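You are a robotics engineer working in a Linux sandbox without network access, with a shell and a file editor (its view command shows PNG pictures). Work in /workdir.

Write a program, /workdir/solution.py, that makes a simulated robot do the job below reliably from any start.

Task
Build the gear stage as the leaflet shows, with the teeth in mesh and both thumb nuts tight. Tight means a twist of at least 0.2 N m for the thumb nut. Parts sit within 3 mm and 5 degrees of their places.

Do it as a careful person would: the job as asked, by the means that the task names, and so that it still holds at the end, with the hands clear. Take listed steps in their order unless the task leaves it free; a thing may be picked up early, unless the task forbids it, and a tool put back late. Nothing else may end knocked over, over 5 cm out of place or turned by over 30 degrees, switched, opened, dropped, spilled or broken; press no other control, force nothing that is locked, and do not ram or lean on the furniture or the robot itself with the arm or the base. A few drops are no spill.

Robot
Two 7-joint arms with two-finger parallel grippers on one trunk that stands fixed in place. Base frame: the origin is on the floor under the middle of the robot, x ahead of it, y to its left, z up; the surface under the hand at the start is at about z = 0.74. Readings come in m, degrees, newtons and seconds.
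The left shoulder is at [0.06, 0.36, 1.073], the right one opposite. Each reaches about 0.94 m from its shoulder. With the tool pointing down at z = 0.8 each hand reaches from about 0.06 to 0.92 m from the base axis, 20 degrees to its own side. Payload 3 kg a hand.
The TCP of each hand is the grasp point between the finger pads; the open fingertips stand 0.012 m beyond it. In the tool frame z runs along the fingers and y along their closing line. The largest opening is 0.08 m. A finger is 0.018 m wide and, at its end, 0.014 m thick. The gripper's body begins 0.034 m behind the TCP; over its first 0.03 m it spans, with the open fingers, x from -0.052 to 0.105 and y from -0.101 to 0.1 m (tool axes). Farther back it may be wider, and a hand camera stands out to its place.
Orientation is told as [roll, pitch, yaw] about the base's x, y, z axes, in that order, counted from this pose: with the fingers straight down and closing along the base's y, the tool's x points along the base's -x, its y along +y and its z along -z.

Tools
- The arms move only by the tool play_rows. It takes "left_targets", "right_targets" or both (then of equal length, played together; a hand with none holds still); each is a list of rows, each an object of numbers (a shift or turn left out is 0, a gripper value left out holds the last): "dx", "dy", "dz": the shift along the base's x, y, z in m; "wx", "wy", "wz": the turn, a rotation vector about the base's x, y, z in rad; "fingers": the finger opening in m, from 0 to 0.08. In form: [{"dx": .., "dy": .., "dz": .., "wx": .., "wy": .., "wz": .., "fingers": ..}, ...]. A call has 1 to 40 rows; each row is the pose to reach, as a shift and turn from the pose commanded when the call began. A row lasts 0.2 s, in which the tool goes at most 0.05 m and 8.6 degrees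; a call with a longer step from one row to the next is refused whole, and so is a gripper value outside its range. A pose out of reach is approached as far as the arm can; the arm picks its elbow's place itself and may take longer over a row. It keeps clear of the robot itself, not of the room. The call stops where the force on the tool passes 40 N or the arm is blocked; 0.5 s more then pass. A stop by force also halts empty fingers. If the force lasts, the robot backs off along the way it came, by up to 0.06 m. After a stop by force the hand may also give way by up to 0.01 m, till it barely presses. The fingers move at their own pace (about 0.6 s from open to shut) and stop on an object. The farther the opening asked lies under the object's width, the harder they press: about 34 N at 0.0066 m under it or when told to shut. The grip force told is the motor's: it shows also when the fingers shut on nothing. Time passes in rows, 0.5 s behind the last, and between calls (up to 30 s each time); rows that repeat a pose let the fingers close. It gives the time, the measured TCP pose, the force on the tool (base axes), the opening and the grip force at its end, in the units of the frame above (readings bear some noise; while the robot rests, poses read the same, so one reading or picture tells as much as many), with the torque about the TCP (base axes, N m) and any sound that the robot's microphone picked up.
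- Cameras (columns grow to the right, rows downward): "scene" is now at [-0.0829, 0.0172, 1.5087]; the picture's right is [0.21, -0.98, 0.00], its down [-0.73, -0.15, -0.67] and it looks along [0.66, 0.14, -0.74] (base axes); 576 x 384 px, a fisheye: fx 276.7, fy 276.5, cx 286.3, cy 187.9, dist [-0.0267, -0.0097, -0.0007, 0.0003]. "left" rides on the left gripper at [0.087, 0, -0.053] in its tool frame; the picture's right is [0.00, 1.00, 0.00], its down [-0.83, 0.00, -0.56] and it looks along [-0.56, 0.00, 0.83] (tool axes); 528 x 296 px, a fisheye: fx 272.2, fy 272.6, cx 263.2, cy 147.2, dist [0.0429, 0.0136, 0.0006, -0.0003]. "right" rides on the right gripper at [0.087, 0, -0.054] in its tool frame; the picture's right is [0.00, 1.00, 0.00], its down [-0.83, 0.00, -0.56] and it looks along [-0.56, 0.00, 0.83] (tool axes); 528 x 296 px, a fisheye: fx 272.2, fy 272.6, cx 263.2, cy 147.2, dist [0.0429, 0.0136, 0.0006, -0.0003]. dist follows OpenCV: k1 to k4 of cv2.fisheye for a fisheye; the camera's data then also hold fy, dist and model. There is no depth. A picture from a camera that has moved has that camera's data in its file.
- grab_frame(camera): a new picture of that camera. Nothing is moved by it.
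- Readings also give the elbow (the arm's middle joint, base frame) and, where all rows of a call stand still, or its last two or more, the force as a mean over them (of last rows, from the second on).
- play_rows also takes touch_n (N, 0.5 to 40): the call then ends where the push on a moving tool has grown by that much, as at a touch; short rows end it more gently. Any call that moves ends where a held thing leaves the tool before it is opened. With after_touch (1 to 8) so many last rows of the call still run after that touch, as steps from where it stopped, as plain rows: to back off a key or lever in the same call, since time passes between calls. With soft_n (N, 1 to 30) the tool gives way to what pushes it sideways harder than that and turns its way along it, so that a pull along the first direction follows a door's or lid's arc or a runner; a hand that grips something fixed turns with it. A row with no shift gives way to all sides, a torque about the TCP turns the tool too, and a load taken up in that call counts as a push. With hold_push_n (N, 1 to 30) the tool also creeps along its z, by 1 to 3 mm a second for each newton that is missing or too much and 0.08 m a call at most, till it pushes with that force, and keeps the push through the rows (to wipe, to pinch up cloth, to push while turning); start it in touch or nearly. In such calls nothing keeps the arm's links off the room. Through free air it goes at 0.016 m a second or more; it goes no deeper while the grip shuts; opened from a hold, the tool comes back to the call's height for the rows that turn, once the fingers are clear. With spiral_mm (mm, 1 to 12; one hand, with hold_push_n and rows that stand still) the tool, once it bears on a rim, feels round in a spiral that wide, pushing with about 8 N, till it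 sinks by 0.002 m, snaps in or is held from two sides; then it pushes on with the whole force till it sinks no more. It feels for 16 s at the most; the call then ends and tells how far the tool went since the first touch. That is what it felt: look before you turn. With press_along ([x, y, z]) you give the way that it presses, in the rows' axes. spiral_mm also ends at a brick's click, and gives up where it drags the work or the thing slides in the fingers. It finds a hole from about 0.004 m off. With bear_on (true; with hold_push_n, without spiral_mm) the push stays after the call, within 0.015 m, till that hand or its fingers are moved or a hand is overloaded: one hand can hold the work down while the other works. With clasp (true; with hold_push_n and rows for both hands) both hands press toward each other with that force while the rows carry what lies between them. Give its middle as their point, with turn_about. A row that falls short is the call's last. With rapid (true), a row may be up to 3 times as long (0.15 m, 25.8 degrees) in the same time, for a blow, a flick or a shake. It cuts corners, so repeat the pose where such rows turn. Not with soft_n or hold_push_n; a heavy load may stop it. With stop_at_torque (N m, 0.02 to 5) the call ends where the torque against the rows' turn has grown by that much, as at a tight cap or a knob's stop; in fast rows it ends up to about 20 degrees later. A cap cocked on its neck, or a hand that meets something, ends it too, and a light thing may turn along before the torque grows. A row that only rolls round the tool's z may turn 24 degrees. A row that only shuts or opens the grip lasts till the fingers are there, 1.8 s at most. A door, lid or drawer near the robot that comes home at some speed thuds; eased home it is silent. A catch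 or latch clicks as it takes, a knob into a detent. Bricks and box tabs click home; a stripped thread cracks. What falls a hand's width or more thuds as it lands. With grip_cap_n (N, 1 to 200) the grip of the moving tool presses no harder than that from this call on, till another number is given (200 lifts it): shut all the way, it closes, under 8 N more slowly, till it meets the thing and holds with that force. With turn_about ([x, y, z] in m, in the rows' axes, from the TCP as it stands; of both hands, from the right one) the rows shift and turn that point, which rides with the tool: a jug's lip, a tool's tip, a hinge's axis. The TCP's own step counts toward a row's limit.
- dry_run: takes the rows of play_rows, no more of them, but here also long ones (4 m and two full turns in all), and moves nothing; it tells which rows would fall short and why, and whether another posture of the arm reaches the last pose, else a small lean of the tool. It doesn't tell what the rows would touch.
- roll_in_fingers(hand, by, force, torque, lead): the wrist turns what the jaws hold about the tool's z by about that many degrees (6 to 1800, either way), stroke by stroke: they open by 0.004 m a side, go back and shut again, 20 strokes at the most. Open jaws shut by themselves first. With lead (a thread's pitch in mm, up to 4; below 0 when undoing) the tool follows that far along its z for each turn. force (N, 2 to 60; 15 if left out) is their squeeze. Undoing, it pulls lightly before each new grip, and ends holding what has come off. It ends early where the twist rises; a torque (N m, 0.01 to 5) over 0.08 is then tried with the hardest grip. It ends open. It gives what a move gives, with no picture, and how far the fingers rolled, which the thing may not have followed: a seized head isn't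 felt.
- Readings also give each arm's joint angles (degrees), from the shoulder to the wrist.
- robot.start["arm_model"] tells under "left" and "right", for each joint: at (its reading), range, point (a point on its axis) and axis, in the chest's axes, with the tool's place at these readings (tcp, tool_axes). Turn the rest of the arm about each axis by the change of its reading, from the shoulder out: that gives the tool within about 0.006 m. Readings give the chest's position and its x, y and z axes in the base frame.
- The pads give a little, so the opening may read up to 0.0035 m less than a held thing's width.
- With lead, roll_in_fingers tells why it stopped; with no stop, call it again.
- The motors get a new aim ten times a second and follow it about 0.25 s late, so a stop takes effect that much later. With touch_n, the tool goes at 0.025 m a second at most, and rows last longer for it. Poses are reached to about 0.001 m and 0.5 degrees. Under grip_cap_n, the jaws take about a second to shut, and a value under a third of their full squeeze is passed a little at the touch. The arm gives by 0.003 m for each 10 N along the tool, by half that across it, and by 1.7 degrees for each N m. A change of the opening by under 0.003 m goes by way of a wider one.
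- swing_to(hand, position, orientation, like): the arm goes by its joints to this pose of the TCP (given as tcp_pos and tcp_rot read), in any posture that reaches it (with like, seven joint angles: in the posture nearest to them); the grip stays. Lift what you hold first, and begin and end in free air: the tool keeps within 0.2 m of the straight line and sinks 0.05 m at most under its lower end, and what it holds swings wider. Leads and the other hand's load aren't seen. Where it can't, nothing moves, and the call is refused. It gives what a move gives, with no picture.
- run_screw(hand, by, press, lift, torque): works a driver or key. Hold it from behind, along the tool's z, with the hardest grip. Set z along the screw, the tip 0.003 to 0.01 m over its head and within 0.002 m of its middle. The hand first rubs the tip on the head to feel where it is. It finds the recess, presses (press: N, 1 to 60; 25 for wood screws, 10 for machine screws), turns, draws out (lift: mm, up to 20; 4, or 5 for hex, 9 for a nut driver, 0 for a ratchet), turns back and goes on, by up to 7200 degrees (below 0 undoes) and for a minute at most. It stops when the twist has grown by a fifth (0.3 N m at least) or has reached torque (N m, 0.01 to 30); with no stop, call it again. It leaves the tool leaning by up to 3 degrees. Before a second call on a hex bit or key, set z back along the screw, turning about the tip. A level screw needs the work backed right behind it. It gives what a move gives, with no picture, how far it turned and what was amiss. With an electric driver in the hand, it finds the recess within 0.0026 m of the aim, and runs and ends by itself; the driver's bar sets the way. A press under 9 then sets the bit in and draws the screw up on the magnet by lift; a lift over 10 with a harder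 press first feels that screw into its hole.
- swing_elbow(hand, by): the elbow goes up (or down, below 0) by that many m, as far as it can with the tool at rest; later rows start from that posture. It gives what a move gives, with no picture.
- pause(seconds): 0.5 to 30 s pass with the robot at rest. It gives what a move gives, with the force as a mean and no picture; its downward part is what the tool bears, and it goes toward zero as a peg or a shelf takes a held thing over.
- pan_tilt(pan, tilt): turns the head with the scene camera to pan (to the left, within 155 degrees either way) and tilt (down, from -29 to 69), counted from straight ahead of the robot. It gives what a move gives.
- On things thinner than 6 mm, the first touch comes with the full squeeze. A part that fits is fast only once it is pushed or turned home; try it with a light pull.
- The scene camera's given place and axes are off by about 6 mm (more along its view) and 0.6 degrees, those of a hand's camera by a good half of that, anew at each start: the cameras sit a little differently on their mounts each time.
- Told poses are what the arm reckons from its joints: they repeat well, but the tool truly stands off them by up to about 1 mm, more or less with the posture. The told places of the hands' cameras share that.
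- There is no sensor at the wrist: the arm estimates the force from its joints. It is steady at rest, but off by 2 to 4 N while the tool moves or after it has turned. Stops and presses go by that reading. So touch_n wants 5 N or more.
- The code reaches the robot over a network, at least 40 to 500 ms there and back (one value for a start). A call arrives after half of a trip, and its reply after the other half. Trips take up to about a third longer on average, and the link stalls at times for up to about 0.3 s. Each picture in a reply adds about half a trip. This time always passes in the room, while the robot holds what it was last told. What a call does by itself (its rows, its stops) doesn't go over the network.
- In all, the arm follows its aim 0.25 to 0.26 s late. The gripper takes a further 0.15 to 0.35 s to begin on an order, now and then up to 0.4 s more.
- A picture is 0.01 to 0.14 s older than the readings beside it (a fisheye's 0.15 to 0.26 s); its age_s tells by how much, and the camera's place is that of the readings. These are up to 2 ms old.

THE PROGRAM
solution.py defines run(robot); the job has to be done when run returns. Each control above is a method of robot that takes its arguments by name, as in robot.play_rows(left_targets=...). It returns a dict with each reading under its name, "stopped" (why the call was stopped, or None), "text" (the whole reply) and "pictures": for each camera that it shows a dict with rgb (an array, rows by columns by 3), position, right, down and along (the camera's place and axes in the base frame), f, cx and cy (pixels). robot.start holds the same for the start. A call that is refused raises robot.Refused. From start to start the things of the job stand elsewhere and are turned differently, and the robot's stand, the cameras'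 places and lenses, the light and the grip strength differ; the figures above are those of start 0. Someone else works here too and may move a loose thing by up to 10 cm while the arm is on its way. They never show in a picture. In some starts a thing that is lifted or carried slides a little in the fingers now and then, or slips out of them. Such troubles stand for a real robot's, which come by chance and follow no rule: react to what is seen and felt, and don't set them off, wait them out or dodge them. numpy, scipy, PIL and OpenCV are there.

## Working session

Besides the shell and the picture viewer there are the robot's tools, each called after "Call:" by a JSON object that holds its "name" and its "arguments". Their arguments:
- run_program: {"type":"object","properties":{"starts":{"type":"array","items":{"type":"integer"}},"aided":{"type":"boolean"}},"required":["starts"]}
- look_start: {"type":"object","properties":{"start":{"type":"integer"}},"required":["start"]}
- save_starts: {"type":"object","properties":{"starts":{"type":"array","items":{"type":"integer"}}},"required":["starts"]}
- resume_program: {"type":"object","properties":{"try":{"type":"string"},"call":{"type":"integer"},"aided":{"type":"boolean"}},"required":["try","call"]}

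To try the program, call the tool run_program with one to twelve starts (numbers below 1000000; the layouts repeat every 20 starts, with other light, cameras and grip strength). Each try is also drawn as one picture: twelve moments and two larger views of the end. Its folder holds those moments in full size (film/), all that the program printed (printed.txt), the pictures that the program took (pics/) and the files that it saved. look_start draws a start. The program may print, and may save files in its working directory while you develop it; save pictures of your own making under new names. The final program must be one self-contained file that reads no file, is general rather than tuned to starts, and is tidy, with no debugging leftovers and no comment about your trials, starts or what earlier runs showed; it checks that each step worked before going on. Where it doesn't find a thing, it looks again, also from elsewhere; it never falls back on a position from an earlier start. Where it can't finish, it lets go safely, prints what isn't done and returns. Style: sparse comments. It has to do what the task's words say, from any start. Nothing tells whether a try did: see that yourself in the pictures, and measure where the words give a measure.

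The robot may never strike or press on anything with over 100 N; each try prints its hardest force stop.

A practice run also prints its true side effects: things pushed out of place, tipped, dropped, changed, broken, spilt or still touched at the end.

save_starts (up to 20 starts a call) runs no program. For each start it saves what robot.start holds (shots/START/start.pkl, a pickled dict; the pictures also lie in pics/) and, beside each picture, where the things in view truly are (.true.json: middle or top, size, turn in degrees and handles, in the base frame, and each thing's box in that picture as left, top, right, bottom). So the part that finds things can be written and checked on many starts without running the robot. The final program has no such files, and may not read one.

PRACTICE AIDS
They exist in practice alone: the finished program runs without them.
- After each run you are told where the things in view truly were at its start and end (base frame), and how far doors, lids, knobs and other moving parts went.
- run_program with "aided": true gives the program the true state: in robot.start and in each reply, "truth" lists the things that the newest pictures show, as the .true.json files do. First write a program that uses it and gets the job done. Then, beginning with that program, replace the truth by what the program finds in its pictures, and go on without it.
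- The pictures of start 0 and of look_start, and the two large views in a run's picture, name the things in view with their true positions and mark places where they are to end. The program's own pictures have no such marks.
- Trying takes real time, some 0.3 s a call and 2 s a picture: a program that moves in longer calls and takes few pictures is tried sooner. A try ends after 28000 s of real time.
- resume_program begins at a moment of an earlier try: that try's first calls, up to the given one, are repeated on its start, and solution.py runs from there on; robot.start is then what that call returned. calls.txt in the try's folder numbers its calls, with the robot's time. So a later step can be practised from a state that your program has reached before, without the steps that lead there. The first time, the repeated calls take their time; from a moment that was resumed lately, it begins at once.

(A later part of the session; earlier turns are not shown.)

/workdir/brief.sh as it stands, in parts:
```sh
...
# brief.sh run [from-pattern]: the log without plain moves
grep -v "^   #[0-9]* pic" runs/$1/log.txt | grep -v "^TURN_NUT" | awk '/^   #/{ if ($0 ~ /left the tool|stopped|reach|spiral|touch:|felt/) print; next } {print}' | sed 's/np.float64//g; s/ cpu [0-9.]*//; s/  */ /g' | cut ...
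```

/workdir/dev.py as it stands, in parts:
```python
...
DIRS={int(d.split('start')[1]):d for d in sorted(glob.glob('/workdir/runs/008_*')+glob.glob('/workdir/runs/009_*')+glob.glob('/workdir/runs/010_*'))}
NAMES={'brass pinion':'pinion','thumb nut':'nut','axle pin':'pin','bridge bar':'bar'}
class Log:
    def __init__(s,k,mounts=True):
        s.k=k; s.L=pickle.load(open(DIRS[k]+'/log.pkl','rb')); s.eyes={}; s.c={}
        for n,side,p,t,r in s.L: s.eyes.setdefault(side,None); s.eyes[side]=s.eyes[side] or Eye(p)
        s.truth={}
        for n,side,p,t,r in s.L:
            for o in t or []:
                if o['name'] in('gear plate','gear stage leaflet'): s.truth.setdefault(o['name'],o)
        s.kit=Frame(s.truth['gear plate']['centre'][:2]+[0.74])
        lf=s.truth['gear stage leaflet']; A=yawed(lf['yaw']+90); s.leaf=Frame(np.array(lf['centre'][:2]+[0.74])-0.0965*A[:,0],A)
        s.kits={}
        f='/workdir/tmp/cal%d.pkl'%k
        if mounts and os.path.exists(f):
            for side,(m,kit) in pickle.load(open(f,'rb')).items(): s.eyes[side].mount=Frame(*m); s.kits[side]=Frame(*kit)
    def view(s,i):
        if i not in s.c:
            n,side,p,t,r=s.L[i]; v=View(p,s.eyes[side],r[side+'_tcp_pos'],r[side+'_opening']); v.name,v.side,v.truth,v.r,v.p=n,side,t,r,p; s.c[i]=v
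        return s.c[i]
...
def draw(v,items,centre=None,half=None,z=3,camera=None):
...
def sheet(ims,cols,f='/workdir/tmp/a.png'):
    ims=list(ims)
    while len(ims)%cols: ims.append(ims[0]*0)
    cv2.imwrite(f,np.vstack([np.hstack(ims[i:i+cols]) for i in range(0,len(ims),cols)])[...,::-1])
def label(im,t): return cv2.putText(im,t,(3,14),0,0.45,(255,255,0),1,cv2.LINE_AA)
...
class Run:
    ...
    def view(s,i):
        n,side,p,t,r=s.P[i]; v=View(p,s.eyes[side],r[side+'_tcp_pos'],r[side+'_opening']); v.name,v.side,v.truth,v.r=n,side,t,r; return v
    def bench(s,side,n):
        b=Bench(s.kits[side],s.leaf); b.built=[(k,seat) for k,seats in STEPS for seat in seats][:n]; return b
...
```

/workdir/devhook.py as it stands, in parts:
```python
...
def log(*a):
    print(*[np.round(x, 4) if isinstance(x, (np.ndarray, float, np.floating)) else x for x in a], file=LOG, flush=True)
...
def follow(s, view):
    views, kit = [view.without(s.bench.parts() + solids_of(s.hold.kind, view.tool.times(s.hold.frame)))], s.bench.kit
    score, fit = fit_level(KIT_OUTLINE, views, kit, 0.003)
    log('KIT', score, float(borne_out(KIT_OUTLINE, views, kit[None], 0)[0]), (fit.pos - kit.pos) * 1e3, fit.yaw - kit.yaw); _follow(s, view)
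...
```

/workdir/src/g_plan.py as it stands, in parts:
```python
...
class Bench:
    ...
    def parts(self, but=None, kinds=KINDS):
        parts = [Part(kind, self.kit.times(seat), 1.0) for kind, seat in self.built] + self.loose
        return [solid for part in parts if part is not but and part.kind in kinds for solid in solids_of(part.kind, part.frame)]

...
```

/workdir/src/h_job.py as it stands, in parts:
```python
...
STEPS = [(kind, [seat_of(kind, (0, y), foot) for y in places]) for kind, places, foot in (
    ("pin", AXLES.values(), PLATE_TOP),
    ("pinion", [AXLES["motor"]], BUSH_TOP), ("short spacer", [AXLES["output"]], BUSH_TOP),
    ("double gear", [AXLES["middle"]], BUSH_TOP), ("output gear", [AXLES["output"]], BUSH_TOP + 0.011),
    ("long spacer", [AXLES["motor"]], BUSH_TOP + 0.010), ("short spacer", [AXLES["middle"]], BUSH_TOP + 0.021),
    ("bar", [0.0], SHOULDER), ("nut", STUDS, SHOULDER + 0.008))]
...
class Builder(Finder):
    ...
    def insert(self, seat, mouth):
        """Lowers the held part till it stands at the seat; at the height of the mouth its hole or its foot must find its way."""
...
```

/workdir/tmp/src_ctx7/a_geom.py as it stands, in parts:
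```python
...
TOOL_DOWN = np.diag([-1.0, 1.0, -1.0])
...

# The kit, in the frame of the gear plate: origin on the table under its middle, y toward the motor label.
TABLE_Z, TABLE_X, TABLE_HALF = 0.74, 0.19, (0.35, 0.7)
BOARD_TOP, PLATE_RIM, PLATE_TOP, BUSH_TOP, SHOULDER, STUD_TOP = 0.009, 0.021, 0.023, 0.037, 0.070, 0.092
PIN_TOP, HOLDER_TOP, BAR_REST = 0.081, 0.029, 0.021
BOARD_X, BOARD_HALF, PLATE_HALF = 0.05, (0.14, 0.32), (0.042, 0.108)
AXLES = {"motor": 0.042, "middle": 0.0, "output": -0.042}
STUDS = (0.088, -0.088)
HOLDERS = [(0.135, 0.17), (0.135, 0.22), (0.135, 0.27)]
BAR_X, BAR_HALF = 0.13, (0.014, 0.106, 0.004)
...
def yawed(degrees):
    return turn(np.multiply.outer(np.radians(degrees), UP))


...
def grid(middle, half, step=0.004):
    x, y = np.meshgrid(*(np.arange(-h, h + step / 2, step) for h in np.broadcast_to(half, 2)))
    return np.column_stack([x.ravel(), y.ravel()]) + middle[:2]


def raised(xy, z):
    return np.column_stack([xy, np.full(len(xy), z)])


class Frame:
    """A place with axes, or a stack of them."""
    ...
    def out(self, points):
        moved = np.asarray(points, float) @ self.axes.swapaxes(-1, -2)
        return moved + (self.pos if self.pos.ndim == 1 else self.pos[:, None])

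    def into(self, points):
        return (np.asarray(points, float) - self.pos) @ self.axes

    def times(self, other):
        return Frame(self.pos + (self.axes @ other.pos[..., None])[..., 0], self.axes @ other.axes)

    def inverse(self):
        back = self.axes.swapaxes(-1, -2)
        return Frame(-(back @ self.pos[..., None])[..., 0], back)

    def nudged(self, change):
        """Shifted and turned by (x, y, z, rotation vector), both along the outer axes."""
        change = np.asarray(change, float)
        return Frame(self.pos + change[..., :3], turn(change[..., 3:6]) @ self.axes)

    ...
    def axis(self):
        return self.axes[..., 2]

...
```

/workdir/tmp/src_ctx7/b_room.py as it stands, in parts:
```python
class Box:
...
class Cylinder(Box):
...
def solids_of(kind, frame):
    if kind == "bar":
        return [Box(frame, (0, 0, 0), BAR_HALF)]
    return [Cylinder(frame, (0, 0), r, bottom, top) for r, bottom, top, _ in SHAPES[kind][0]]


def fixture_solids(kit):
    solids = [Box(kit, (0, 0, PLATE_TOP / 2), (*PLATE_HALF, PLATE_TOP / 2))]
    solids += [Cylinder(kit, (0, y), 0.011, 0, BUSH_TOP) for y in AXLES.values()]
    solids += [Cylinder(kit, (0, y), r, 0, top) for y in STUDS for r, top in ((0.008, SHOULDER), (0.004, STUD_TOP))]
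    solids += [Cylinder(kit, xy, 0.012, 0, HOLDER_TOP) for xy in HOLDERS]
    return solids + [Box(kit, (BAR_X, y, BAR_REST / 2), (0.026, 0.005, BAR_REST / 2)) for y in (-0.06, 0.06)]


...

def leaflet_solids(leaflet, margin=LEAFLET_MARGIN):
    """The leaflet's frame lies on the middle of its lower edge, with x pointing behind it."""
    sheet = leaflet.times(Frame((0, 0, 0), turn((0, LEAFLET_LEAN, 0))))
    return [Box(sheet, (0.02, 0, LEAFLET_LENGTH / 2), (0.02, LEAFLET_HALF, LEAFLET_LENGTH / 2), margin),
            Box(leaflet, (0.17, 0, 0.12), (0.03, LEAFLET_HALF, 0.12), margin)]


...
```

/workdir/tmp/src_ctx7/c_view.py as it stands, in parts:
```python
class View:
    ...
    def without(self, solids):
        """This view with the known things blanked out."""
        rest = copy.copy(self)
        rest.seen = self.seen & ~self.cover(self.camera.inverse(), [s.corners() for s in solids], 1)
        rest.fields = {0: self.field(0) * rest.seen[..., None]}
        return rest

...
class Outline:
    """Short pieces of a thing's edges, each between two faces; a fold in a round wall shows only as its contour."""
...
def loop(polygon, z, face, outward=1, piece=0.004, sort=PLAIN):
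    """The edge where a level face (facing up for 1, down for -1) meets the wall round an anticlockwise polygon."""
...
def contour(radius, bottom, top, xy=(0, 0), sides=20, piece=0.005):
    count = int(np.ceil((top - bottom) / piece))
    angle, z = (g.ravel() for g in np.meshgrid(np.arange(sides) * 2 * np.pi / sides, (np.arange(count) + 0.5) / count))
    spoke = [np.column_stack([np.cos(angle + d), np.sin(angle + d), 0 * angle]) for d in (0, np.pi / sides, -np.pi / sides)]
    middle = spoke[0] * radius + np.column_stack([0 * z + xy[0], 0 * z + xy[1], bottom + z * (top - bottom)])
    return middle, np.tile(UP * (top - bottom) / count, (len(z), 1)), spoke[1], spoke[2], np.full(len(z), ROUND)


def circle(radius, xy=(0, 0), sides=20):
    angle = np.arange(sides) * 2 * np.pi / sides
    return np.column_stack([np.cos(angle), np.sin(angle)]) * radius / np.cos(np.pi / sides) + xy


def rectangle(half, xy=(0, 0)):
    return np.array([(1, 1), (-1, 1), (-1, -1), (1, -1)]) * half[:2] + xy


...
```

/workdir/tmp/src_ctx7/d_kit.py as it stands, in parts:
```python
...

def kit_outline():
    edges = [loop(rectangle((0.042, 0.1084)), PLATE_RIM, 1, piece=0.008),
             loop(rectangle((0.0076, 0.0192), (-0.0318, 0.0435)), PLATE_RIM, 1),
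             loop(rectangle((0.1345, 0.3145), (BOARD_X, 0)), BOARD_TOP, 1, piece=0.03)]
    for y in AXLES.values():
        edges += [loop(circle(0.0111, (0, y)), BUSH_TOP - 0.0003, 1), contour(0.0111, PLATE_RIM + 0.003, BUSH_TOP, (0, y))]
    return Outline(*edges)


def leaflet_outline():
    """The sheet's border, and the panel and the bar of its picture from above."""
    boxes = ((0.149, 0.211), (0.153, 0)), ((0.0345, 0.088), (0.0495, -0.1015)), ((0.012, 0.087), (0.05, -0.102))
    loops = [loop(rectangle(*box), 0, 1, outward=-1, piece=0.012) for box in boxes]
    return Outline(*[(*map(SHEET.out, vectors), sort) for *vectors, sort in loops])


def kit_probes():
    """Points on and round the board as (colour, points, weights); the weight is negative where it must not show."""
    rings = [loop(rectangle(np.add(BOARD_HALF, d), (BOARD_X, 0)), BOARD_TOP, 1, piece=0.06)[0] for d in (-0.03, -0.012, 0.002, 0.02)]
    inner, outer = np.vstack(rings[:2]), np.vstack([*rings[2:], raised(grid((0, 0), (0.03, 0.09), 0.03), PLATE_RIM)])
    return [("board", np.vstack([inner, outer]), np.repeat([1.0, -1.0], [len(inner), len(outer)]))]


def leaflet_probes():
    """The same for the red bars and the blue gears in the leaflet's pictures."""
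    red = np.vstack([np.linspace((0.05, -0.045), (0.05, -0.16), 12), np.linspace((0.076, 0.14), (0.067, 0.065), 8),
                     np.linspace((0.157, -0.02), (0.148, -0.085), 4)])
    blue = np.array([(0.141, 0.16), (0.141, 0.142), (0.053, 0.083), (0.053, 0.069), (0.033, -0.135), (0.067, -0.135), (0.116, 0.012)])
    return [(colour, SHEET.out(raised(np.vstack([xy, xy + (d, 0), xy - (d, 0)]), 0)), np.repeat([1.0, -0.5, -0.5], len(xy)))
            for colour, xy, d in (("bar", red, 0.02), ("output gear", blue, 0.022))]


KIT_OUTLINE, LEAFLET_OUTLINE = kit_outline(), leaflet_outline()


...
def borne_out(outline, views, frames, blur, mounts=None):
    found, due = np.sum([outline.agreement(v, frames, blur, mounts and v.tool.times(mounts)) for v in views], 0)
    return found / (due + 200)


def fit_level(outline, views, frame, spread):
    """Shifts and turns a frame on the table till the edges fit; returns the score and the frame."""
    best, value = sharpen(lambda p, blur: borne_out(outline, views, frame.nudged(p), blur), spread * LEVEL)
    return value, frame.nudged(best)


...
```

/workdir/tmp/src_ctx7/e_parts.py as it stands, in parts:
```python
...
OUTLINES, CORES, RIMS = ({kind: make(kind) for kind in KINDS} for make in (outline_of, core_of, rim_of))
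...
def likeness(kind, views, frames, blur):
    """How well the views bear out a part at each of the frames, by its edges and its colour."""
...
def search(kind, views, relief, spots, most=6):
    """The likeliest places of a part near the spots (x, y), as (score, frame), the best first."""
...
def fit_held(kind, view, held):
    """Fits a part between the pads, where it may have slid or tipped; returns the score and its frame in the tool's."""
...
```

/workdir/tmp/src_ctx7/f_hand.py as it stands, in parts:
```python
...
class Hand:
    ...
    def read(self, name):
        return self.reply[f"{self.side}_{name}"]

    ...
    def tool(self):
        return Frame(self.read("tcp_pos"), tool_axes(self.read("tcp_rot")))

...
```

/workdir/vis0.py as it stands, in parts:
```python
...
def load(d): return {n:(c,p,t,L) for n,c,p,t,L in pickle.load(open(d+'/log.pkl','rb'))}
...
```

```bash
cd /workdir && cat > evalrefit.py <<'E'
from dev import *
import re
def groups(run):
    L=open('runs/%s/log.txt'%run).read().split('\n'); pics=[]; n=0
    for l in L:
        m=re.search(r'pic (\d+) (\w+)',l)
        if m: pics.append(int(m.group(1)))
        if l.startswith('DONE'): n+=1
        if l.startswith('REFIT'): yield pics[-3:],n,l
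for run in ('025_start79','024_start61','025_start81'):
    R=Run(run)
    for pics,n,l in list(groups(run))[:9]:
        V=[R.view(i) for i in pics]; side=V[-1].side; b=R.bench(side,n); out=[]
        for name,o,seat,hide in (('kit',KIT_OUTLINE,Frame((0,0,0)),b.parts()),('bar',OUTLINES['bar'],STEPS[-2][1][0],b.parts(kinds=['nut']))):
            if name=='bar' and n<10: continue
            W=[v.without(hide) for v in V]
            for sp in (0.003,0.008,0.02):
                s,f=fit_level(o,W,b.kit.times(seat),sp); out.append('%s %.2f %s %.1f'%(name,s,np.round((f.pos-b.kit.pos)[:2]*1e3).astype(int),f.yaw))
        print(run[-2:],pics[0],side[0],*out,sep=' | ')
E
python3 evalrefit.py
```

```text
79 | 72 | r | kit 0.41 [-1 -1] -0.0 | kit 0.41 [-1 -1] -0.0 | kit 0.43 [-2 -1] 0.3 | bar 0.42 [0 2] -1.1 | bar 0.42 [0 2] -1.1 | bar 0.42 [0 2] -1.1
79 | 82 | r | kit 0.33 [ 0 -1] -0.1 | kit 0.30 [  0 -14] -0.1 | kit 0.33 [ 0 -1] -0.1 | bar 0.45 [  0 -15] -3.2 | bar 0.45 [  0 -15] -3.2 | bar 0.45 [  0 -15] -3.2
79 | 87 | r | kit 0.37 [  1 -15] 0.3 | kit 0.37 [  1 -15] 0.3 | kit 0.39 [ 1 -1] 0.3 | bar 0.47 [  0 -15] -3.6 | bar 0.47 [  0 -15] -3.6 | bar 0.47 [  0 -15] -3.6
79 | 92 | l | kit 0.41 [1 2] 0.2 | kit 0.41 [1 2] 0.2 | kit 0.41 [1 2] 0.2 | bar 0.48 [  0 -14] -3.4 | bar 0.48 [  0 -14] -3.4 | bar 0.48 [  0 -14] -3.4
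79 | 97 | l | kit 0.40 [0 3] 0.2 | kit 0.40 [0 3] 0.2 | kit 0.40 [0 3] 0.2 | bar 0.45 [  0 -14] -3.7 | bar 0.45 [  0 -14] -3.7 | bar 0.45 [  0 -14] -3.7
79 | 108 | r | kit 0.32 [1 2] 0.2 | kit 0.32 [1 2] 0.2 | kit 0.32 [1 2] 0.2 | bar 0.25 [-4 -6] 6.7 | bar 0.30 [ -2 -17] 6.8 | bar 0.40 [  3 -59] 6.8
79 | 117 | r | kit 0.38 [1 0] 0.5 | kit 0.38 [1 0] 0.5 | kit 0.38 [1 0] 0.5 | bar 0.31 [-3 -8] 6.7 | bar 0.49 [  3 -60] 6.7 | bar 0.49 [  3 -60] 6.7
79 | 122 | r | kit 0.33 [ 2 -1] 0.5 | kit 0.33 [ 2 -1] 0.5 | kit 0.33 [ 2 -1] 0.5 | bar 0.43 [-4 -4] 6.6 | bar 0.47 [ -2 -18] 6.6 | bar 0.56 [  3 -59] 6.5
61 | 53 | r | kit 0.54 [1 0] 0.1 | kit 0.54 [1 0] 0.1 | kit 0.54 [1 0] 0.1
61 | 85 | r | kit 0.57 [0 1] -0.0 | kit 0.57 [0 1] -0.0 | kit 0.57 [0 1] -0.0 | bar 0.43 [-1  0] 0.2 | bar 0.43 [-1  0] 0.2 | bar 0.43 [-1  0] 0.2
61 | 92 | r | kit 0.61 [0 1] 0.1 | kit 0.61 [0 1] 0.1 | kit 0.61 [0 1] 0.1 | bar 0.54 [-1  1] 0.1 | bar 0.54 [-1  1] 0.1 | bar 0.54 [-1  1] 0.1
61 | 97 | r | kit 0.51 [-1  1] 0.1 | kit 0.50 [-1  1] 0.1 | kit 0.51 [-1  1] 0.1 | bar 0.39 [-1  1] -0.6 | bar 0.42 [0 1] -0.1 | bar 0.42 [0 1] -0.1
61 | 102 | r | kit 0.46 [0 1] -0.2 | kit 0.46 [0 1] -0.2 | kit 0.46 [0 1] -0.2 | bar 0.40 [-1  1] -0.5 | bar 0.40 [-1  1] -0.5 | bar 0.40 [-1  1] -0.5
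61 | 107 | r | kit 0.54 [-1  1] -0.0 | kit 0.54 [-1  1] -0.0 | kit 0.54 [0 1] -0.0 | bar 0.37 [-1  1] 0.0 | bar 0.37 [-1  1] 0.0 | bar 0.37 [-1  1] 0.1
61 | 112 | r | kit 0.51 [-1  0] 0.2 | kit 0.51 [-1  0] 0.2 | kit 0.51 [-1  0] 0.2 | bar 0.42 [-1  1] 0.1 | bar 0.42 [-1  1] 0.1 | bar 0.42 [-1  1] 0.1
61 | 117 | r | kit 0.54 [0 0] 0.1 | kit 0.54 [0 0] 0.1 | kit 0.54 [0 0] 0.1 | bar 0.43 [-1  1] -0.2 | bar 0.43 [-1  1] -0.2 | bar 0.43 [-1  1] -0.2
81 | 46 | r | kit 0.53 [0 1] -0.2 | kit 0.53 [0 1] -0.2 | kit 0.53 [0 1] -0.2
81 | 72 | r | kit 0.54 [0 0] -0.1 | kit 0.54 [0 0] -0.2 | kit 0.54 [0 0] -0.1 | bar 0.50 [0 0] -0.1 | bar 0.50 [0 0] -0.1 | bar 0.50 [0 0] -0.1
```

```bash
cd /workdir && cat > evalfollow.py <<'E'
from dev import *
import re
def plate_outline(studs):
    edges = [loop(rectangle((0.042, 0.1084)), PLATE_RIM, 1, piece=0.008), loop(rectangle((0.0076, 0.0192), (-0.0318, 0.0435)), PLATE_RIM, 1)]
    for y in AXLES.values():
        edges += [loop(circle(0.0111, (0, y)), BUSH_TOP - 0.0003, 1), contour(0.0111, PLATE_RIM + 0.003, BUSH_TOP, (0, y))]
    for y in STUDS if studs else ():
        edges += [contour(0.008, PLATE_TOP+0.002, SHOULDER, (0, y)), contour(0.004, SHOULDER, STUD_TOP, (0, y)), loop(circle(0.008,(0,y)),SHOULDER,1)]
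    return Outline(*edges)
P0,P1=plate_outline(0),plate_outline(1)
rows=[]
for d in sorted(glob.glob('runs/02[14]_*/log.pkl')+glob.glob('runs/016_*/log.pkl')):
    run=d.split('/')[1]
    try: R=Run(run)
    except Exception as e: print(run,e); continue
    n=0; order=[]
    for l in open('runs/%s/log.txt'%run):
        m=re.search(r'pic (\d+) (\w+)',l)
        if m: pic=int(m.group(1)); first=prev.startswith('   #') and 'touch_n' not in prev
        if l.startswith('DONE'): n+=1
        if l.startswith('ATTEMPT'): kind=l[8:l.index(' t ')]; done=False
        if l.startswith('FIT_HELD') and not done:
            done=True; v=R.view(pic); b=R.bench(v.side,n)
            T={t['name']:t for t in v.truth}
            held=[t for t in v.truth if NAMES.get(t['name'],t['name'])==kind]
            if 'gear plate' not in T or not held or (kind=='pin' and n<3 and 0): continue
            h=min(held,key=lambda t:np.linalg.norm(t['centre']-v.tool.pos)); hc=np.array(h['centre'])
            if np.linalg.norm(hc-v.tool.pos)>0.035 or abs(v.tool.axis[2])<0.99: continue
            true=Frame(T['gear plate']['centre'][:2]+[0.74],yawed(T['gear plate']['yaw']+90))
            y=true.into(hc)[1]; y=min((*AXLES.values(),*STUDS),key=lambda a:abs(a-y))
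            if kind=='nut' and 'bridge bar' in T: true=Frame(T['bridge bar']['centre'][:2]+[0.74],yawed(T['bridge bar']['yaw']+90))
            if kind=='pin': b.built=[]
            hs=solids_of(kind,Frame(hc)) if kind!='bar' else solids_of(kind,Frame(hc,b.kit.axes))
            parts=b.parts()+[Cylinder(b.kit,(0,a),0.005,0.02,PIN_TOP) for a in AXLES.values() if kind=='pin' and a!=y and any(t['name']=='axle pin' and np.linalg.norm(b.kit.into(t['centre'])[:2]-(0,a))<0.005 for t in v.truth)]
            if kind=='nut': parts=R.bench(v.side,10).parts()+[s for t in v.truth if t['name']=='thumb nut' for s in solids_of('nut',Frame(t['centre']))]
            w=v.without(parts+hs); e=lambda k:(k.out((0,y,0))-true.out((0,y,0))-(v.tool.pos-hc))[:2]*1e3
            row={'run':run,'kind':kind,'cal':(1,*e(b.kit))}
            for name,o in (('kit',KIT_OUTLINE),('p0',P0),('p1',P1)):
                s,f=fit_level(o,[w],b.kit,0.003); row[name]=(s,*e(f)); row[name+'_prior']=float(borne_out(o,[w],b.kit[None],0)[0])
            if kind=='nut':
                seat=STEPS[-2][1][0]; w=v.without([s for t in v.truth if t['name']=='thumb nut' for s in solids_of('nut',Frame(t['centre']))])
                s,f=fit_level(OUTLINES['bar'],[w],b.kit.times(seat),0.003); row['bar']=(s,*e(f.times(seat.inverse())))
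            rows.append(row)
        prev=l
pickle.dump(rows,open('tmp/follow.pkl','wb'))
for kind in dict.fromkeys(r['kind'] for r in rows):
    S=[r for r in rows if r['kind']==kind]; out=[]
    for m in ('cal','kit','p0','p1','bar'):
        if m in S[0]:
            a=np.array([r[m] for r in S]); d=np.hypot(a[:,1],a[:,2]); out.append('%s s%.2f/%.2f med %.2f rms %.2f max %.1f'%(m,a[:,0].min(),np.median(a[:,0]),np.median(d),np.sqrt((d**2).mean()),d.max()))
    print(kind,len(S),*out,sep='\n    ')
E
time python3 evalfollow.py
```

```text
pin
    55
    cal s1.00/1.00 med 0.73 rms 0.92 max 2.0
    kit s0.39/0.50 med 0.86 rms 0.92 max 1.7
    p0 s0.39/0.50 med 0.86 rms 0.93 max 1.6
    p1 s0.30/0.43 med 0.84 rms 1.02 max 1.8
pinion
    18
    cal s1.00/1.00 med 0.62 rms 0.74 max 1.4
    kit s0.41/0.52 med 0.77 rms 0.86 max 1.8
    p0 s0.44/0.52 med 0.69 rms 0.89 max 1.7
    p1 s0.40/0.45 med 0.60 rms 0.84 max 1.6
short spacer
    34
    cal s1.00/1.00 med 0.68 rms 0.83 max 1.7
    kit s0.47/0.57 med 0.73 rms 1.05 max 3.9
    p0 s0.41/0.55 med 0.69 rms 0.82 max 1.8
    p1 s0.29/0.45 med 0.75 rms 1.09 max 3.2
double gear
    18
    cal s1.00/1.00 med 0.67 rms 0.97 max 2.2
    kit s0.45/0.56 med 0.92 rms 1.37 max 2.8
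    p0 s0.49/0.56 med 0.85 rms 1.27 max 2.7
    p1 s0.40/0.49 med 1.11 rms 1.36 max 2.7
output gear
    16
    cal s1.00/1.00 med 0.58 rms 0.66 max 1.1
    kit s0.49/0.54 med 0.64 rms 0.77 max 1.3
    p0 s0.48/0.52 med 0.66 rms 0.77 max 1.4
    p1 s0.41/0.48 med 0.58 rms 0.76 max 1.4
long spacer
    16
    cal s1.00/1.00 med 0.80 rms 0.94 max 2.0
    kit s0.50/0.55 med 0.87 rms 1.00 max 1.7
    p0 s0.49/0.56 med 0.85 rms 1.00 max 1.8
    p1 s0.40/0.46 med 0.84 rms 0.99 max 1.7
bar
    16
    cal s1.00/1.00 med 0.75 rms 1.08 max 2.7
    kit s0.45/0.52 med 4.15 rms 4.22 max 7.1
    p0 s0.40/0.50 med 2.29 rms 3.20 max 7.7
    p1 s0.40/0.50 med 2.29 rms 3.20 max 7.7
nut
    30
    cal s1.00/1.00 med 1.32 rms 1.53 max 3.4
    kit s0.35/0.56 med 1.49 rms 1.76 max 3.3
    p0 s0.27/0.54 med 1.45 rms 3.89 max 19.5
    p1 s0.26/0.53 med 1.46 rms 2.41 max 10.2
    bar s0.26/0.47 med 1.49 rms 3.22 max 15.5
real	0m51.845s
user	0m52.194s
sys	0m0.541s
```

```bash
cd /workdir && cat > tmp/t.py <<'E'
import pickle,numpy as np
rows=pickle.load(open('tmp/follow.pkl','rb'))
for kind in dict.fromkeys(r['kind'] for r in rows):
    S=[r for r in rows if r['kind']==kind]
    c=np.array([r['cal'][1:] for r in S]); p=np.array([r['p0'][1:] for r in S]); s=np.array([r['p0'][0] for r in S]); pr=np.array([r['p0_prior'] for r in S])
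    rms=lambda e:'%.2f'%np.sqrt((e**2).sum(1).mean())
    acc=((s>0.3)&(s>pr+0.2))[:,None]
    print(kind,'cal',rms(c),'p0',rms(p),'half',rms((c+p)/2),'rule',rms(np.where(acc,p,c)),acc.sum(),'mean cal',c.mean(0).round(2),'mean p',p.mean(0).round(2),'worst rule',np.hypot(*np.where(acc,p,c).T).max().round(1))
for r in rows:
    if r['kind']=='nut' and (np.hypot(*r['p0'][1:])>3 or np.hypot(*r['bar'][1:])>3): print(r['run'],np.round(r['cal'],2),np.round(r['p0'],2),round(r['p0_prior'],2),np.round(r['bar'],2))
E
python3 tmp/t.py; for s in 77 78 79 81 82 93; do awk '/ATTEMPT pinion/{exit} /^KIT/{printf "%s\n",$0} /touch_n.: 13/{printf "  peck %s %s %s\n",$6,$7,$8}' runs/025_start$s/log.txt | cut -c1-60 | tr '\n' ' ' | sed 's/KIT/\nKIT/g; s/  */ /g'; done | cut -c1-330
```

```text
pin cal 0.92 p0 0.93 half 0.87 rule 0.90 4 mean cal [ 0.17 -0.28] mean p [ 0.17 -0.2 ] worst rule 2.0
pinion cal 0.74 p0 0.89 half 0.75 rule 0.74 0 mean cal [-0.08  0.02] mean p [-0.04 -0.39] worst rule 1.4
short spacer cal 0.83 p0 0.82 half 0.75 rule 0.83 0 mean cal [-0.07 -0.17] mean p [-0.06  0.19] worst rule 1.7
double gear cal 0.97 p0 1.27 half 1.07 rule 1.03 1 mean cal [-0.06 -0.43] mean p [-0.05 -0.89] worst rule 2.2
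output gear cal 0.66 p0 0.77 half 0.68 rule 0.66 0 mean cal [0.07 0.11] mean p [0.09 0.38] worst rule 1.1
long spacer cal 0.94 p0 1.00 half 0.90 rule 0.80 1 mean cal [ 0.16 -0.3 ] mean p [-0.   -0.57] worst rule 1.3
bar cal 1.08 p0 3.20 half 1.93 rule 1.69 1 mean cal [-0.03 -0.34] mean p [ 0.01 -1.45] worst rule 5.2
nut cal 1.53 p0 3.89 half 2.38 rule 3.83 8 mean cal [-0.52  0.01] mean p [-0.4   0.61] worst rule 19.5
021_start68 [ 1.   -0.65  1.47] [ 0.34 -4.23 19.03] 0.09 [  0.26 -14.67   5.14]
024_start70 [1.   0.66 0.79] [0.54 0.4  3.27] 0.39 [ 0.48 -1.27  1.02]
024_start72 [ 1.   -1.43 -1.06] [ 0.58 -0.46 -1.63] 0.38 [ 0.47  0.37 -3.1 ]

KIT 0.5751 0.5653 [ 0.158 -0.0582 0. ] 0.0006 peck [0.4555, 0.0625, 0.8079] peck [0.4558, 0.0623, 0.8189] peck [0.4549, 0.0623, 0.8078] peck [0.4555, 0.0622, 0.8076] peck [0.4551, 0.062, 0.8079] peck [0.4551, 0.0621, 0.8077] peck [0.4554, 0.0615, 0.8076] 
KIT 0.5489 0.4956 [0.345 0.2176 0. ] -0.0084 peck [0.455, 0.0201, 0.8074] 
KIT 0.4396 0.4215 [0.2067 0.4461 0. ] -0.1181 
KIT 0.5585 0.4979 [ 0.2924 -0.538 0. ] 0.0183 
KIT 0.5691 0.3887 [-0.4751 0.7606 0. ] 0.2932 
KIT 0.5361 0.2609 [-0.968 -0.4244 0. ] 0.007 
KIT 0.4791 0.3876 [0.5383 0.4928 0. ] 0.2987 peck [0.5553, -0.0874, 0.8059] 
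KIT 0.5409 0.2333 [0.983 0.5182 0. ] -0.049 peck [0.5562, -0.1293, 0.8228] peck [0.5565, -0.1303, 0.8111] 
KIT 0.4744 0.2316 [-1.3795 0.0883 0. ] -0.0005 
KIT 0.5405 0.4903 [ 0.0417 -0.5143 0. ] -0.1637 peck [0.4056, -0.0379, 0.8069] 
KIT 0.5616 0.4985 [0.3587 0.0662 0. ] -0.1148 peck [0.405, -0.0799, 0.8079] 
KIT 0.4988 0.4863 [-0.1581 0.0044 0. ] -0.1504 
KIT 0.5978 0.5637 [-0.0452 -0.552 0. ] 0.0195 
KIT 0.5921 0.5867 [0.0725 0.0326 0. ] -0.0394 peck [0.5549, 0.0196, 0.8185] peck [0.5555, 0.0197, 0.8074] 
KIT 0.4998 0.4637 [-0.1122 0.5394 0. ] 0.0401 
KIT 0.5005 0.4576 [ 0.0084 -0.3524 0. ] -0.192 peck [0.5051, -0.0383, 0.8181] peck [0.5055, -0.0385, 0.8184] peck [0.5048, -0.0386, 0.8071] 
KIT 0.5419 0.5084 [-0.2585 0.3198 0. ] -0.0271 
KIT 0.527 0.4536 [0.3134 0.3957 0. ] -0.3107 peck [0.5047, -0.1228, 0.8186] peck [0.5061, -0.1234, 0.8074] 
```

```bash
cd /workdir && awk '/ATTEMPT pin/{p=1} p{print} /DONE pin/{exit}' runs/025_start77/log.txt | sed 's/np.float64//g; s/ cpu [0-9.]*//; s/  */ /g; s/q3.*ez//' | cut -c1-130 | sed -n 8,70p | grep -v pic
```

```text
 pin 0.55 [0.59 0.1899 0.7775] lean 0 
CHOOSE_GRASP left pin 0.017 True [0. 0. 0.016] 0.024 [0.59 0.1899 0.7935] [ 0. 0. -90.]
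 #45 t96 l [0.5897, 0.1905, 0.8632] [0.1, -0.1, -89.9] 0.0237 [-0.5, 2.0, 0.6]  1.339 
 #46 t97 l [0.5906, 0.1903, 0.8239] [0.1, -0.1, -89.8] 0.0237 [-1.3, 1.6, 2.1]  1.3202 
 #47 t100 l {'touch_n': 8} [0.5897, 0.1903, 0.7936] [0.1, -0.1, -89.8] 0.0237 [0.0, -0.2, 0.3]  1.3041 
 #48 t101 l [0.5897, 0.1903, 0.7937] [0.1, -0.1, -89.8] 0.0092 [0.3, -0.1, 0.5]  1.3051 
 #49 t103 l [0.5896, 0.1903, 0.8536] [0.1, -0.1, -89.8] 0.0092 [0.6, 1.6, -1.6]  1.3351 
 #50 t105 l [0.4545, 0.0617, 0.8438] [0.1, -0.1, -89.9] 0.0092 [0.7, 0.5, -0.9]  1.354 
FIT_HELD pin 0.37 [ 0.2964 0. -0.3863] tip 0.6 
KIT 0.5751 0.5653 [ 0.158 -0.0582 0. ] 0.0006
 #52 t107 l [0.4544, 0.062, 0.8297] [0.1, -0.6, -89.9] 0.0092 [0.4, 0.5, -1.6]  1.3469 
 #53 t109 l {'touch_n': 8} [0.4551, 0.0614, 0.8199] [0.1, -0.5, -89.9] 0.0092 [-0.3, 0.7, -0.3]  1.3417 stopped in row 6 (left han
FIT_HELD pin 0.259 [-0.1855 0. -6.8727] tip 0.1 
 #55 t110 l [0.4554, 0.0615, 0.8212] [0.1, -0.6, -89.9] 0.0092 [-0.6, 0.4, -0.7]  1.343 
 #56 t112 l {'touch_n': 13} [0.4555, 0.0625, 0.8079] [0.1, -0.5, -89.9] 0.0092 [0.4, 0.5, 0.9]  1.336 stopped in row 6 (left hand)
FIT_HELD pin 0.1506 [-0.1459 0. 3.4181] tip 0.3 
 #58 t114 l [0.4561, 0.0616, 0.8201] [0.0, -0.5, -89.9] 0.0092 [-0.9, 0.8, 1.2]  1.3419 
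 #59 t116 l {'touch_n': 13} [0.4558, 0.0623, 0.8189] [0.1, -0.6, -89.9] 0.0092 [1.0, 0.2, 0.4]  1.3409 stopped in row 4 (left hand
FIT_HELD pin 0.2297 [ 0.0395 0. -8.3638] tip 0.1 
 #61 t118 l [0.4542, 0.0617, 0.8208] [0.1, -0.6, -89.9] 0.0092 [1.0, 0.3, 0.6]  1.3429 
 #62 t120 l {'touch_n': 13} [0.4549, 0.0623, 0.8078] [0.3, -0.6, -89.9] 0.0092 [1.6, 1.0, 0.6]  1.336 stopped in row 6 (left hand)
FIT_HELD pin 0.0484 [0.0489 0. 2.019 ] tip 0.1 
 #64 t121 l [0.4553, 0.0623, 0.8117] [0.0, -0.5, -90.0] 0.0092 [-1.1, 0.4, 0.0]  1.3383 
 #65 t123 l {'touch_n': 13} [0.4555, 0.0622, 0.8076] [0.1, -0.5, -89.9] 0.0092 [-3.2, 1.5, 7.5]  1.336 
FIT_HELD pin 0.1379 [-0.0568 0. 8.295 ] tip 0.3 
 #67 t124 l [0.455, 0.0619, 0.8178] [0.3, -0.4, -89.9] 0.0092 [1.5, 1.6, -0.4]  1.341 
 #68 t126 l {'touch_n': 13} [0.4551, 0.062, 0.8079] [0.2, -0.4, -89.8] 0.0092 [-0.1, 4.1, 7.7]  1.336 
FIT_HELD pin 0.1142 [0.0918 0. 0.0897] tip 0.4 
 #70 t128 l [0.4551, 0.0624, 0.817] [0.2, -0.7, -89.9] 0.0092 [0.8, -0.8, -0.1]  1.3411 
 #71 t130 l {'touch_n': 13} [0.4551, 0.0621, 0.8077] [0.1, -0.5, -89.9] 0.0092 [-2.5, -0.2, 8.4]  1.3362 
FIT_HELD pin 0.1149 [0.2105 0. 0.2143] tip 0.3 
 #73 t132 l [0.4553, 0.0618, 0.8171] [-0.1, -0.4, -89.9] 0.0092 [-1.1, 2.3, 0.8]  1.3399 
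 #74 t133 l {'touch_n': 13} [0.4554, 0.0615, 0.8076] [0.0, -0.4, -89.8] 0.0092 [-2.0, 4.6, 8.2]  1.3351 
FIT_HELD pin 0.1434 [0.0344 0. 2.9394] tip 0.0 
 #76 t136 l [0.4555, 0.0615, 0.8078] [0.0, -0.4, -89.8] 0.0202 [1.2, -0.1, -0.2]  1.3351 
 #77 t137 l [0.4558, 0.0609, 0.8607] [0.0, -0.4, -89.8] 0.0202 [0.8, 0.2, -0.9]  1.3609 
FIT_STANDING pin 1 0.5416 [ 0.4868 0.3247 -0.769 ] 
DONE pin
```

```bash
cd /workdir && grep -n "pic" runs/025_start77/log.txt | awk '$2=="#51"||$2=="#54"||$2=="#57"||$2=="#60"||$2=="#63"||$2=="#66"' ; cat > tmp/t.py <<'E'
import sys; sys.path.insert(0,'/workdir')
from dev import *
R=Run('025_start77'); ims=[]
held=Frame((0,0,0.016),TOOL_DOWN)
idx=[i for i,p in enumerate(R.P) if p[0] in ('51','54','57','66')]
for i in idx:
    v=R.view(i); s,f=fit_held('pin',v,held)
    prof=[float(likeness('pin',[v],v.tool.times(held.nudged([[0,0,dz*1e-3,0,0,0]])),0)[0]) for dz in range(-10,12,2)]
    print(i,round(s,2),(f.pos-held.pos)*1e3,np.round(prof,2))
    c=v.tool.out(held.pos)
    ims+=[draw(v,[],c,65,2.4)]
    ims+=[draw(v,[(OUTLINES['pin'],v.tool.times(held))],c,65,2.4)] if 0 else []
sheet([cv2.resize(draw(R.view(i),[],R.view(i).tool.out(held.pos),240,3),(360,360)) for i in idx],4)
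E
python3 tmp/t.py
```

```text
78:   #51 pic 20 left
83:   #54 pic 21 left
87:   #57 pic 22 left
91:   #60 pic 23 left
95:   #63 pic 24 left
99:   #66 pic 25 left
20 0.37 [ 0.3   0.   -0.39] [0.13 0.26 0.2  0.31 0.23 0.29 0.23 0.11 0.25 0.13 0.07]
21 0.27 [-0.11  0.   -6.77] [ 0.1   0.16  0.21  0.1   0.13  0.06  0.01 -0.    0.02  0.02 -0.08]
22 0.17 [ 0.12  0.   -0.4 ] [ 0.06  0.02  0.09  0.11  0.    0.06 -0.    0.04  0.02  0.    0.05]
25 0.15 [-0.03  0.   -3.92] [ 0.03  0.07  0.05  0.08 -0.04  0.04  0.01 -0.01  0.05 -0.04  0.07]
```

View /workdir/tmp/a.png

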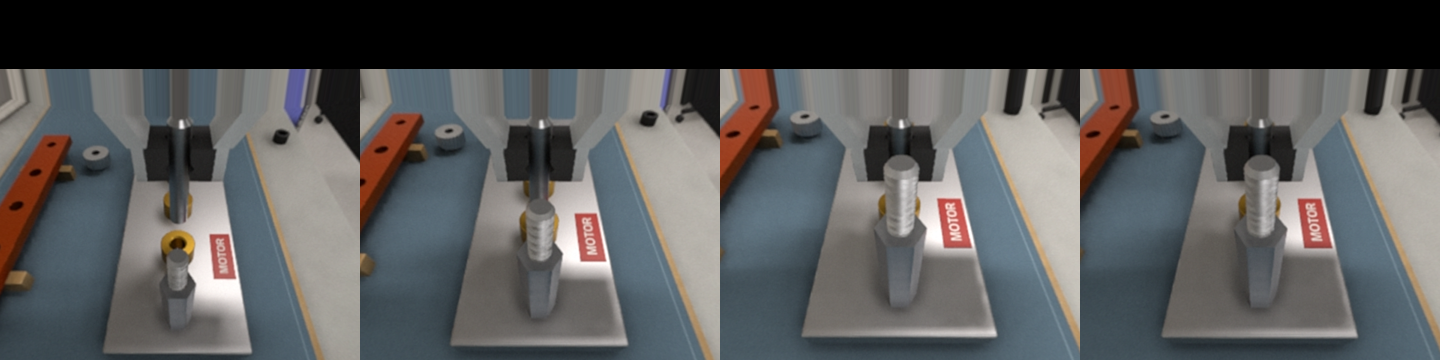

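```bash
cd /workdir
python3 - <<'E'
import re
def sub(p,pairs):
    s=open(p).read()
    for a,b in pairs:
        assert a in s,(p,a)
        s=s.replace(a,b)
    open(p,'w').write(s)
sub('src/a_geom.py',[("# The kit, in the frame of the gear plate: origin on the table under its middle, y toward the motor label.",
 "# The kit as it is laid out: origin on the table under the middle of the gear plate, y toward the motor label.")])
s=open('src/b_room.py').read()
old=s[s.index('def fixture_solids'):s.index('def leaflet_solids')]
sub('src/b_room.py',[(old,'''def plate_solids(plate):
    solids = [Box(plate, (0, 0, PLATE_TOP / 2), (*PLATE_HALF, PLATE_TOP / 2))]
    solids += [Cylinder(plate, (0, y), 0.011, 0, BUSH_TOP) for y in AXLES.values()]
    return solids + [Cylinder(plate, (0, y), r, 0, top) for y in STUDS for r, top in ((0.008, SHOULDER), (0.004, STUD_TOP))]


def holder_solids(board):
    solids = [Cylinder(board, xy, 0.012, 0, HOLDER_TOP) for xy in HOLDERS]
    return solids + [Box(board, (BAR_X, y, BAR_REST / 2), (0.026, 0.005, BAR_REST / 2)) for y in (-0.06, 0.06)]


def ground_solids(board):
    return [Box(board, (0, 0, -0.1), (2, 2, 0.1)), Box(board, (BOARD_X, 0, 0), (*BOARD_HALF, BOARD_TOP))]


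''')])
s=open('src/d_kit.py').read()
old=s[s.index('def kit_outline'):s.index('def leaflet_outline')]
old2=s[s.index('def kit_probes'):s.index('def leaflet_probes')]
sub('src/d_kit.py',[(old,'''def plate_edges():
    edges = [loop(rectangle((0.042, 0.1084)), PLATE_RIM, 1, piece=0.008), loop(rectangle((0.0076, 0.0192), LABEL), PLATE_RIM, 1)]
    for y in AXLES.values():
        edges += [loop(circle(0.0111, (0, y)), BUSH_TOP - 0.0003, 1), contour(0.0111, PLATE_RIM + 0.003, BUSH_TOP, (0, y))]
    return edges


'''),(old2,'''def kit_probes(half, middle):
    """Points by the border of the board or the plate as (colour, points, weights); the weight is negative where it must not show."""
    rings = [loop(rectangle(np.add(half, d), middle), BOARD_TOP, 1, piece=0.06)[0] for d in (-0.03, -0.012, 0.002, 0.02)]
    on, off = np.vstack(rings[:2]), np.vstack([*rings[2:], raised(grid((0, 0), (0.03, 0.09), 0.03), PLATE_RIM)])
    return [("board", np.vstack([on, off]), np.repeat([1.0, -1.0], [len(on), len(off)]))]


'''),("KIT_OUTLINE, LEAFLET_OUTLINE = kit_outline(), leaflet_outline()\n","""BOARD_EDGE = loop(rectangle((0.1345, 0.3145), (BOARD_X, 0)), BOARD_TOP, 1, piece=0.03)
KIT_OUTLINE, PLATE_OUTLINE, LEAFLET_OUTLINE = Outline(*plate_edges(), BOARD_EDGE), Outline(*plate_edges()), leaflet_outline()
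""")])
E
grep -n "kit\|fixture_solids\|prints(" src/e_parts.py src/g_plan.py src/h_job.py | cut -c1-170
```

```text
src/e_parts.py:105:    def __init__(self, kit, solids):
src/e_parts.py:106:        self.kit, heights = kit, np.zeros((2 * self.HALF + 1,) * 2, np.float32)
src/e_parts.py:108:            points = kit.into(solid.corners())
src/e_parts.py:115:        cells = np.clip(np.round(self.kit.into(points)[..., :2] / self.CELL) + self.HALF, 0, 2 * self.HALF).astype(int)
src/e_parts.py:116:        return self.heights[cells[..., 1], cells[..., 0]] + self.kit.pos[2]
src/g_plan.py:15:    """Where the kit, the leaflet and the parts are; each arm sees the kit a little differently."""
src/g_plan.py:17:    def __init__(self, kit, leaflet):
src/g_plan.py:18:        self.kit, self.leaflet, self.loose, self.built = kit, leaflet, [], []
src/g_plan.py:21:        parts = [Part(kind, self.kit.times(seat), 1.0) for kind, seat in self.built] + self.loose
src/g_plan.py:25:        return fixture_solids(self.kit) + self.parts(but) + leaflet_solids(self.leaflet, margin)
src/g_plan.py:30:        return Relief(self.kit, ground_solids(self.kit)[1:] + fixture_solids(self.kit) + parts)
src/g_plan.py:96:    solids = bench.solids() + [Box(bench.kit, (0, 0, 0), (2, 2, 0.04))]
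src/g_plan.py:201:    solids, ground, count = bench.solids(part, margin), ground_solids(bench.kit), len(index)
src/g_plan.py:219:    solids, ground = bench.solids(), ground_solids(bench.kit)
src/g_plan.py:227:    spots = bench.kit.out(raised(grid((BOARD_X, 0), np.subtract(BOARD_HALF, 0.04), 0.02), BOARD_TOP))
src/h_job.py:42:        self.hand, self.out, self.kits, self.bench, self.hold = None, list(self.hands), {}, None, None
src/h_job.py:46:        self.hand, self.out, self.bench.kit = hand, [hand], self.kits[hand]
src/h_job.py:136:    def shift_kit(self, kit):
src/h_job.py:137:        change = kit.times(self.bench.kit.inverse())
src/h_job.py:138:        self.kits = {hand: change.times(old) for hand, old in self.kits.items()}
src/h_job.py:139:        self.bench.kit = kit
src/h_job.py:143:    """Finds the kit, the leaflet and the parts."""
src/h_job.py:149:    def find_kit(self):
src/h_job.py:155:            kit_score, kit = locate(KIT_OUTLINE, kit_probes(), views, (0.52, 0), (0.2, 0.3))
src/h_job.py:156:            leaflet_score, leaflet = locate(LEAFLET_OUTLINE, leaflet_probes(), views, kit.out((0.31, 0, 0)), (0.12, 0.3))
src/h_job.py:157:            if kit_score > 0.65 and leaflet_score > 0.4:
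src/h_job.py:158:                self.bench, self.kits = Bench(kit, leaflet), dict.fromkeys(self.hands, kit)
src/h_job.py:160:        raise Stuck("the kit and its leaflet were not found")
src/h_job.py:165:        points = self.bench.kit.out([(x, y * sign, BOARD_TOP) for x, y in ((-0.04, 0.3), (0.2, 0.3), (0.2, 0.09), (-0.04, 0.09))])
src/h_job.py:169:        plate = self.bench.kit.out((0, 0, PLATE_TOP))
src/h_job.py:172:            score, self.kits[self.hand] = calibrate(views, self.bench.kit)
src/h_job.py:178:        self.find_kit()
src/h_job.py:186:        bench.kit = self.kits[self.hand]
src/h_job.py:188:        self.note([Part("pin", bench.kit.times(seat), 1.0) for seat in HOLDER_SEATS], 3)
src/h_job.py:189:        self.note([Part("bar", bench.kit.times(seat_of("bar", (BAR_X, 0), BAR_REST)), 1.0)], 1)
src/h_job.py:191:        spots = spots[fixture_solids(bench.kit)[0].distance(raised(spots, TABLE_Z + 0.01)) > 0.005]
src/h_job.py:195:    def refit_kit(self):
src/h_job.py:197:        plate, views = self.bench.kit.out((0, 0, PLATE_TOP)), []
src/h_job.py:201:        score, kit = fit_level(KIT_OUTLINE, [view.without(self.bench.parts()) for view in views], self.bench.kit, 0.003)
src/h_job.py:203:            score, kit = locate(KIT_OUTLINE, kit_probes(), views + self.overview(0), plate, 0.12)
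src/h_job.py:206:            self.shift_kit(kit)
src/h_job.py:209:        spots = self.bench.kit.out(raised(grid((TABLE_X - 0.07, 0), np.subtract(TABLE_HALF, (0.074, 0.1))), 0.015))
src/h_job.py:224:        """The frames, in the kit's, where a part of that kind could stand in a hole or on a pin or stud."""
src/h_job.py:241:        others = fixture_solids(bench.kit)[1:] + bench.parts() if kind == "pin" or not close else []
src/h_job.py:242:        others += [] if close else prints(bench.kit) + leaflet_solids(bench.leaflet)[:1]
src/h_job.py:248:            for frame in map(bench.kit.times, self.sockets(name)):
src/h_job.py:292:        return min(seats, key=lambda seat: np.linalg.norm(self.bench.kit.out(seat.pos) - part.frame.pos))
src/h_job.py:303:                self.use(self.handiest(hint.frame.pos, self.bench.kit.out(self.nearest_seat(seats, hint).pos)))
src/h_job.py:353:    def follow_kit(self, view):
src/h_job.py:355:        views, kit = [view.without(self.bench.parts() + held)], self.bench.kit
src/h_job.py:356:        score, fit = fit_level(KIT_OUTLINE, views, kit, 0.003)
src/h_job.py:357:        if score > 0.3 and score > borne_out(KIT_OUTLINE, views, kit[None], 0)[0] + 0.2:
src/h_job.py:358:            self.shift_kit(fit)
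src/h_job.py:363:        pose = plan_seating(hand, self.bench, first, self.bench.kit.times(seat))
src/h_job.py:370:        self.follow_kit(view)
src/h_job.py:371:        goal = self.bench.kit.times(seat)
src/h_job.py:372:        axes = goal.times(Frame((0, 0, 0), self.bench.kit.axes.T @ tool_axes(pose[1]) @ first.frame.axes)).axes @ self.hold.frame.axes.T
src/h_job.py:402:            seats = [seat for seat in HOLDER_SEATS if clearance(bench.kit.out([seat.pos]), bench.parts()) > 0.01]
src/h_job.py:403:            seats = [seat for seat in seats if plan_seating(hand, bench, hold, bench.kit.times(seat))]
src/h_job.py:406:                return self.leave(bench.kit.out(seats[0].pos))
src/h_job.py:471:        off, upright = self.bench.kit.into(part.frame.pos) - seat.pos, lean_of(part.frame.axis) < 1
src/h_job.py:479:            part = self.leave(self.bench.kit.out(seat.pos))
src/h_job.py:482:            part, height = Part(kind, self.bench.kit.times(seat), 1.0), max(off[2], 0)
src/h_job.py:506:            self.refit_kit()
```

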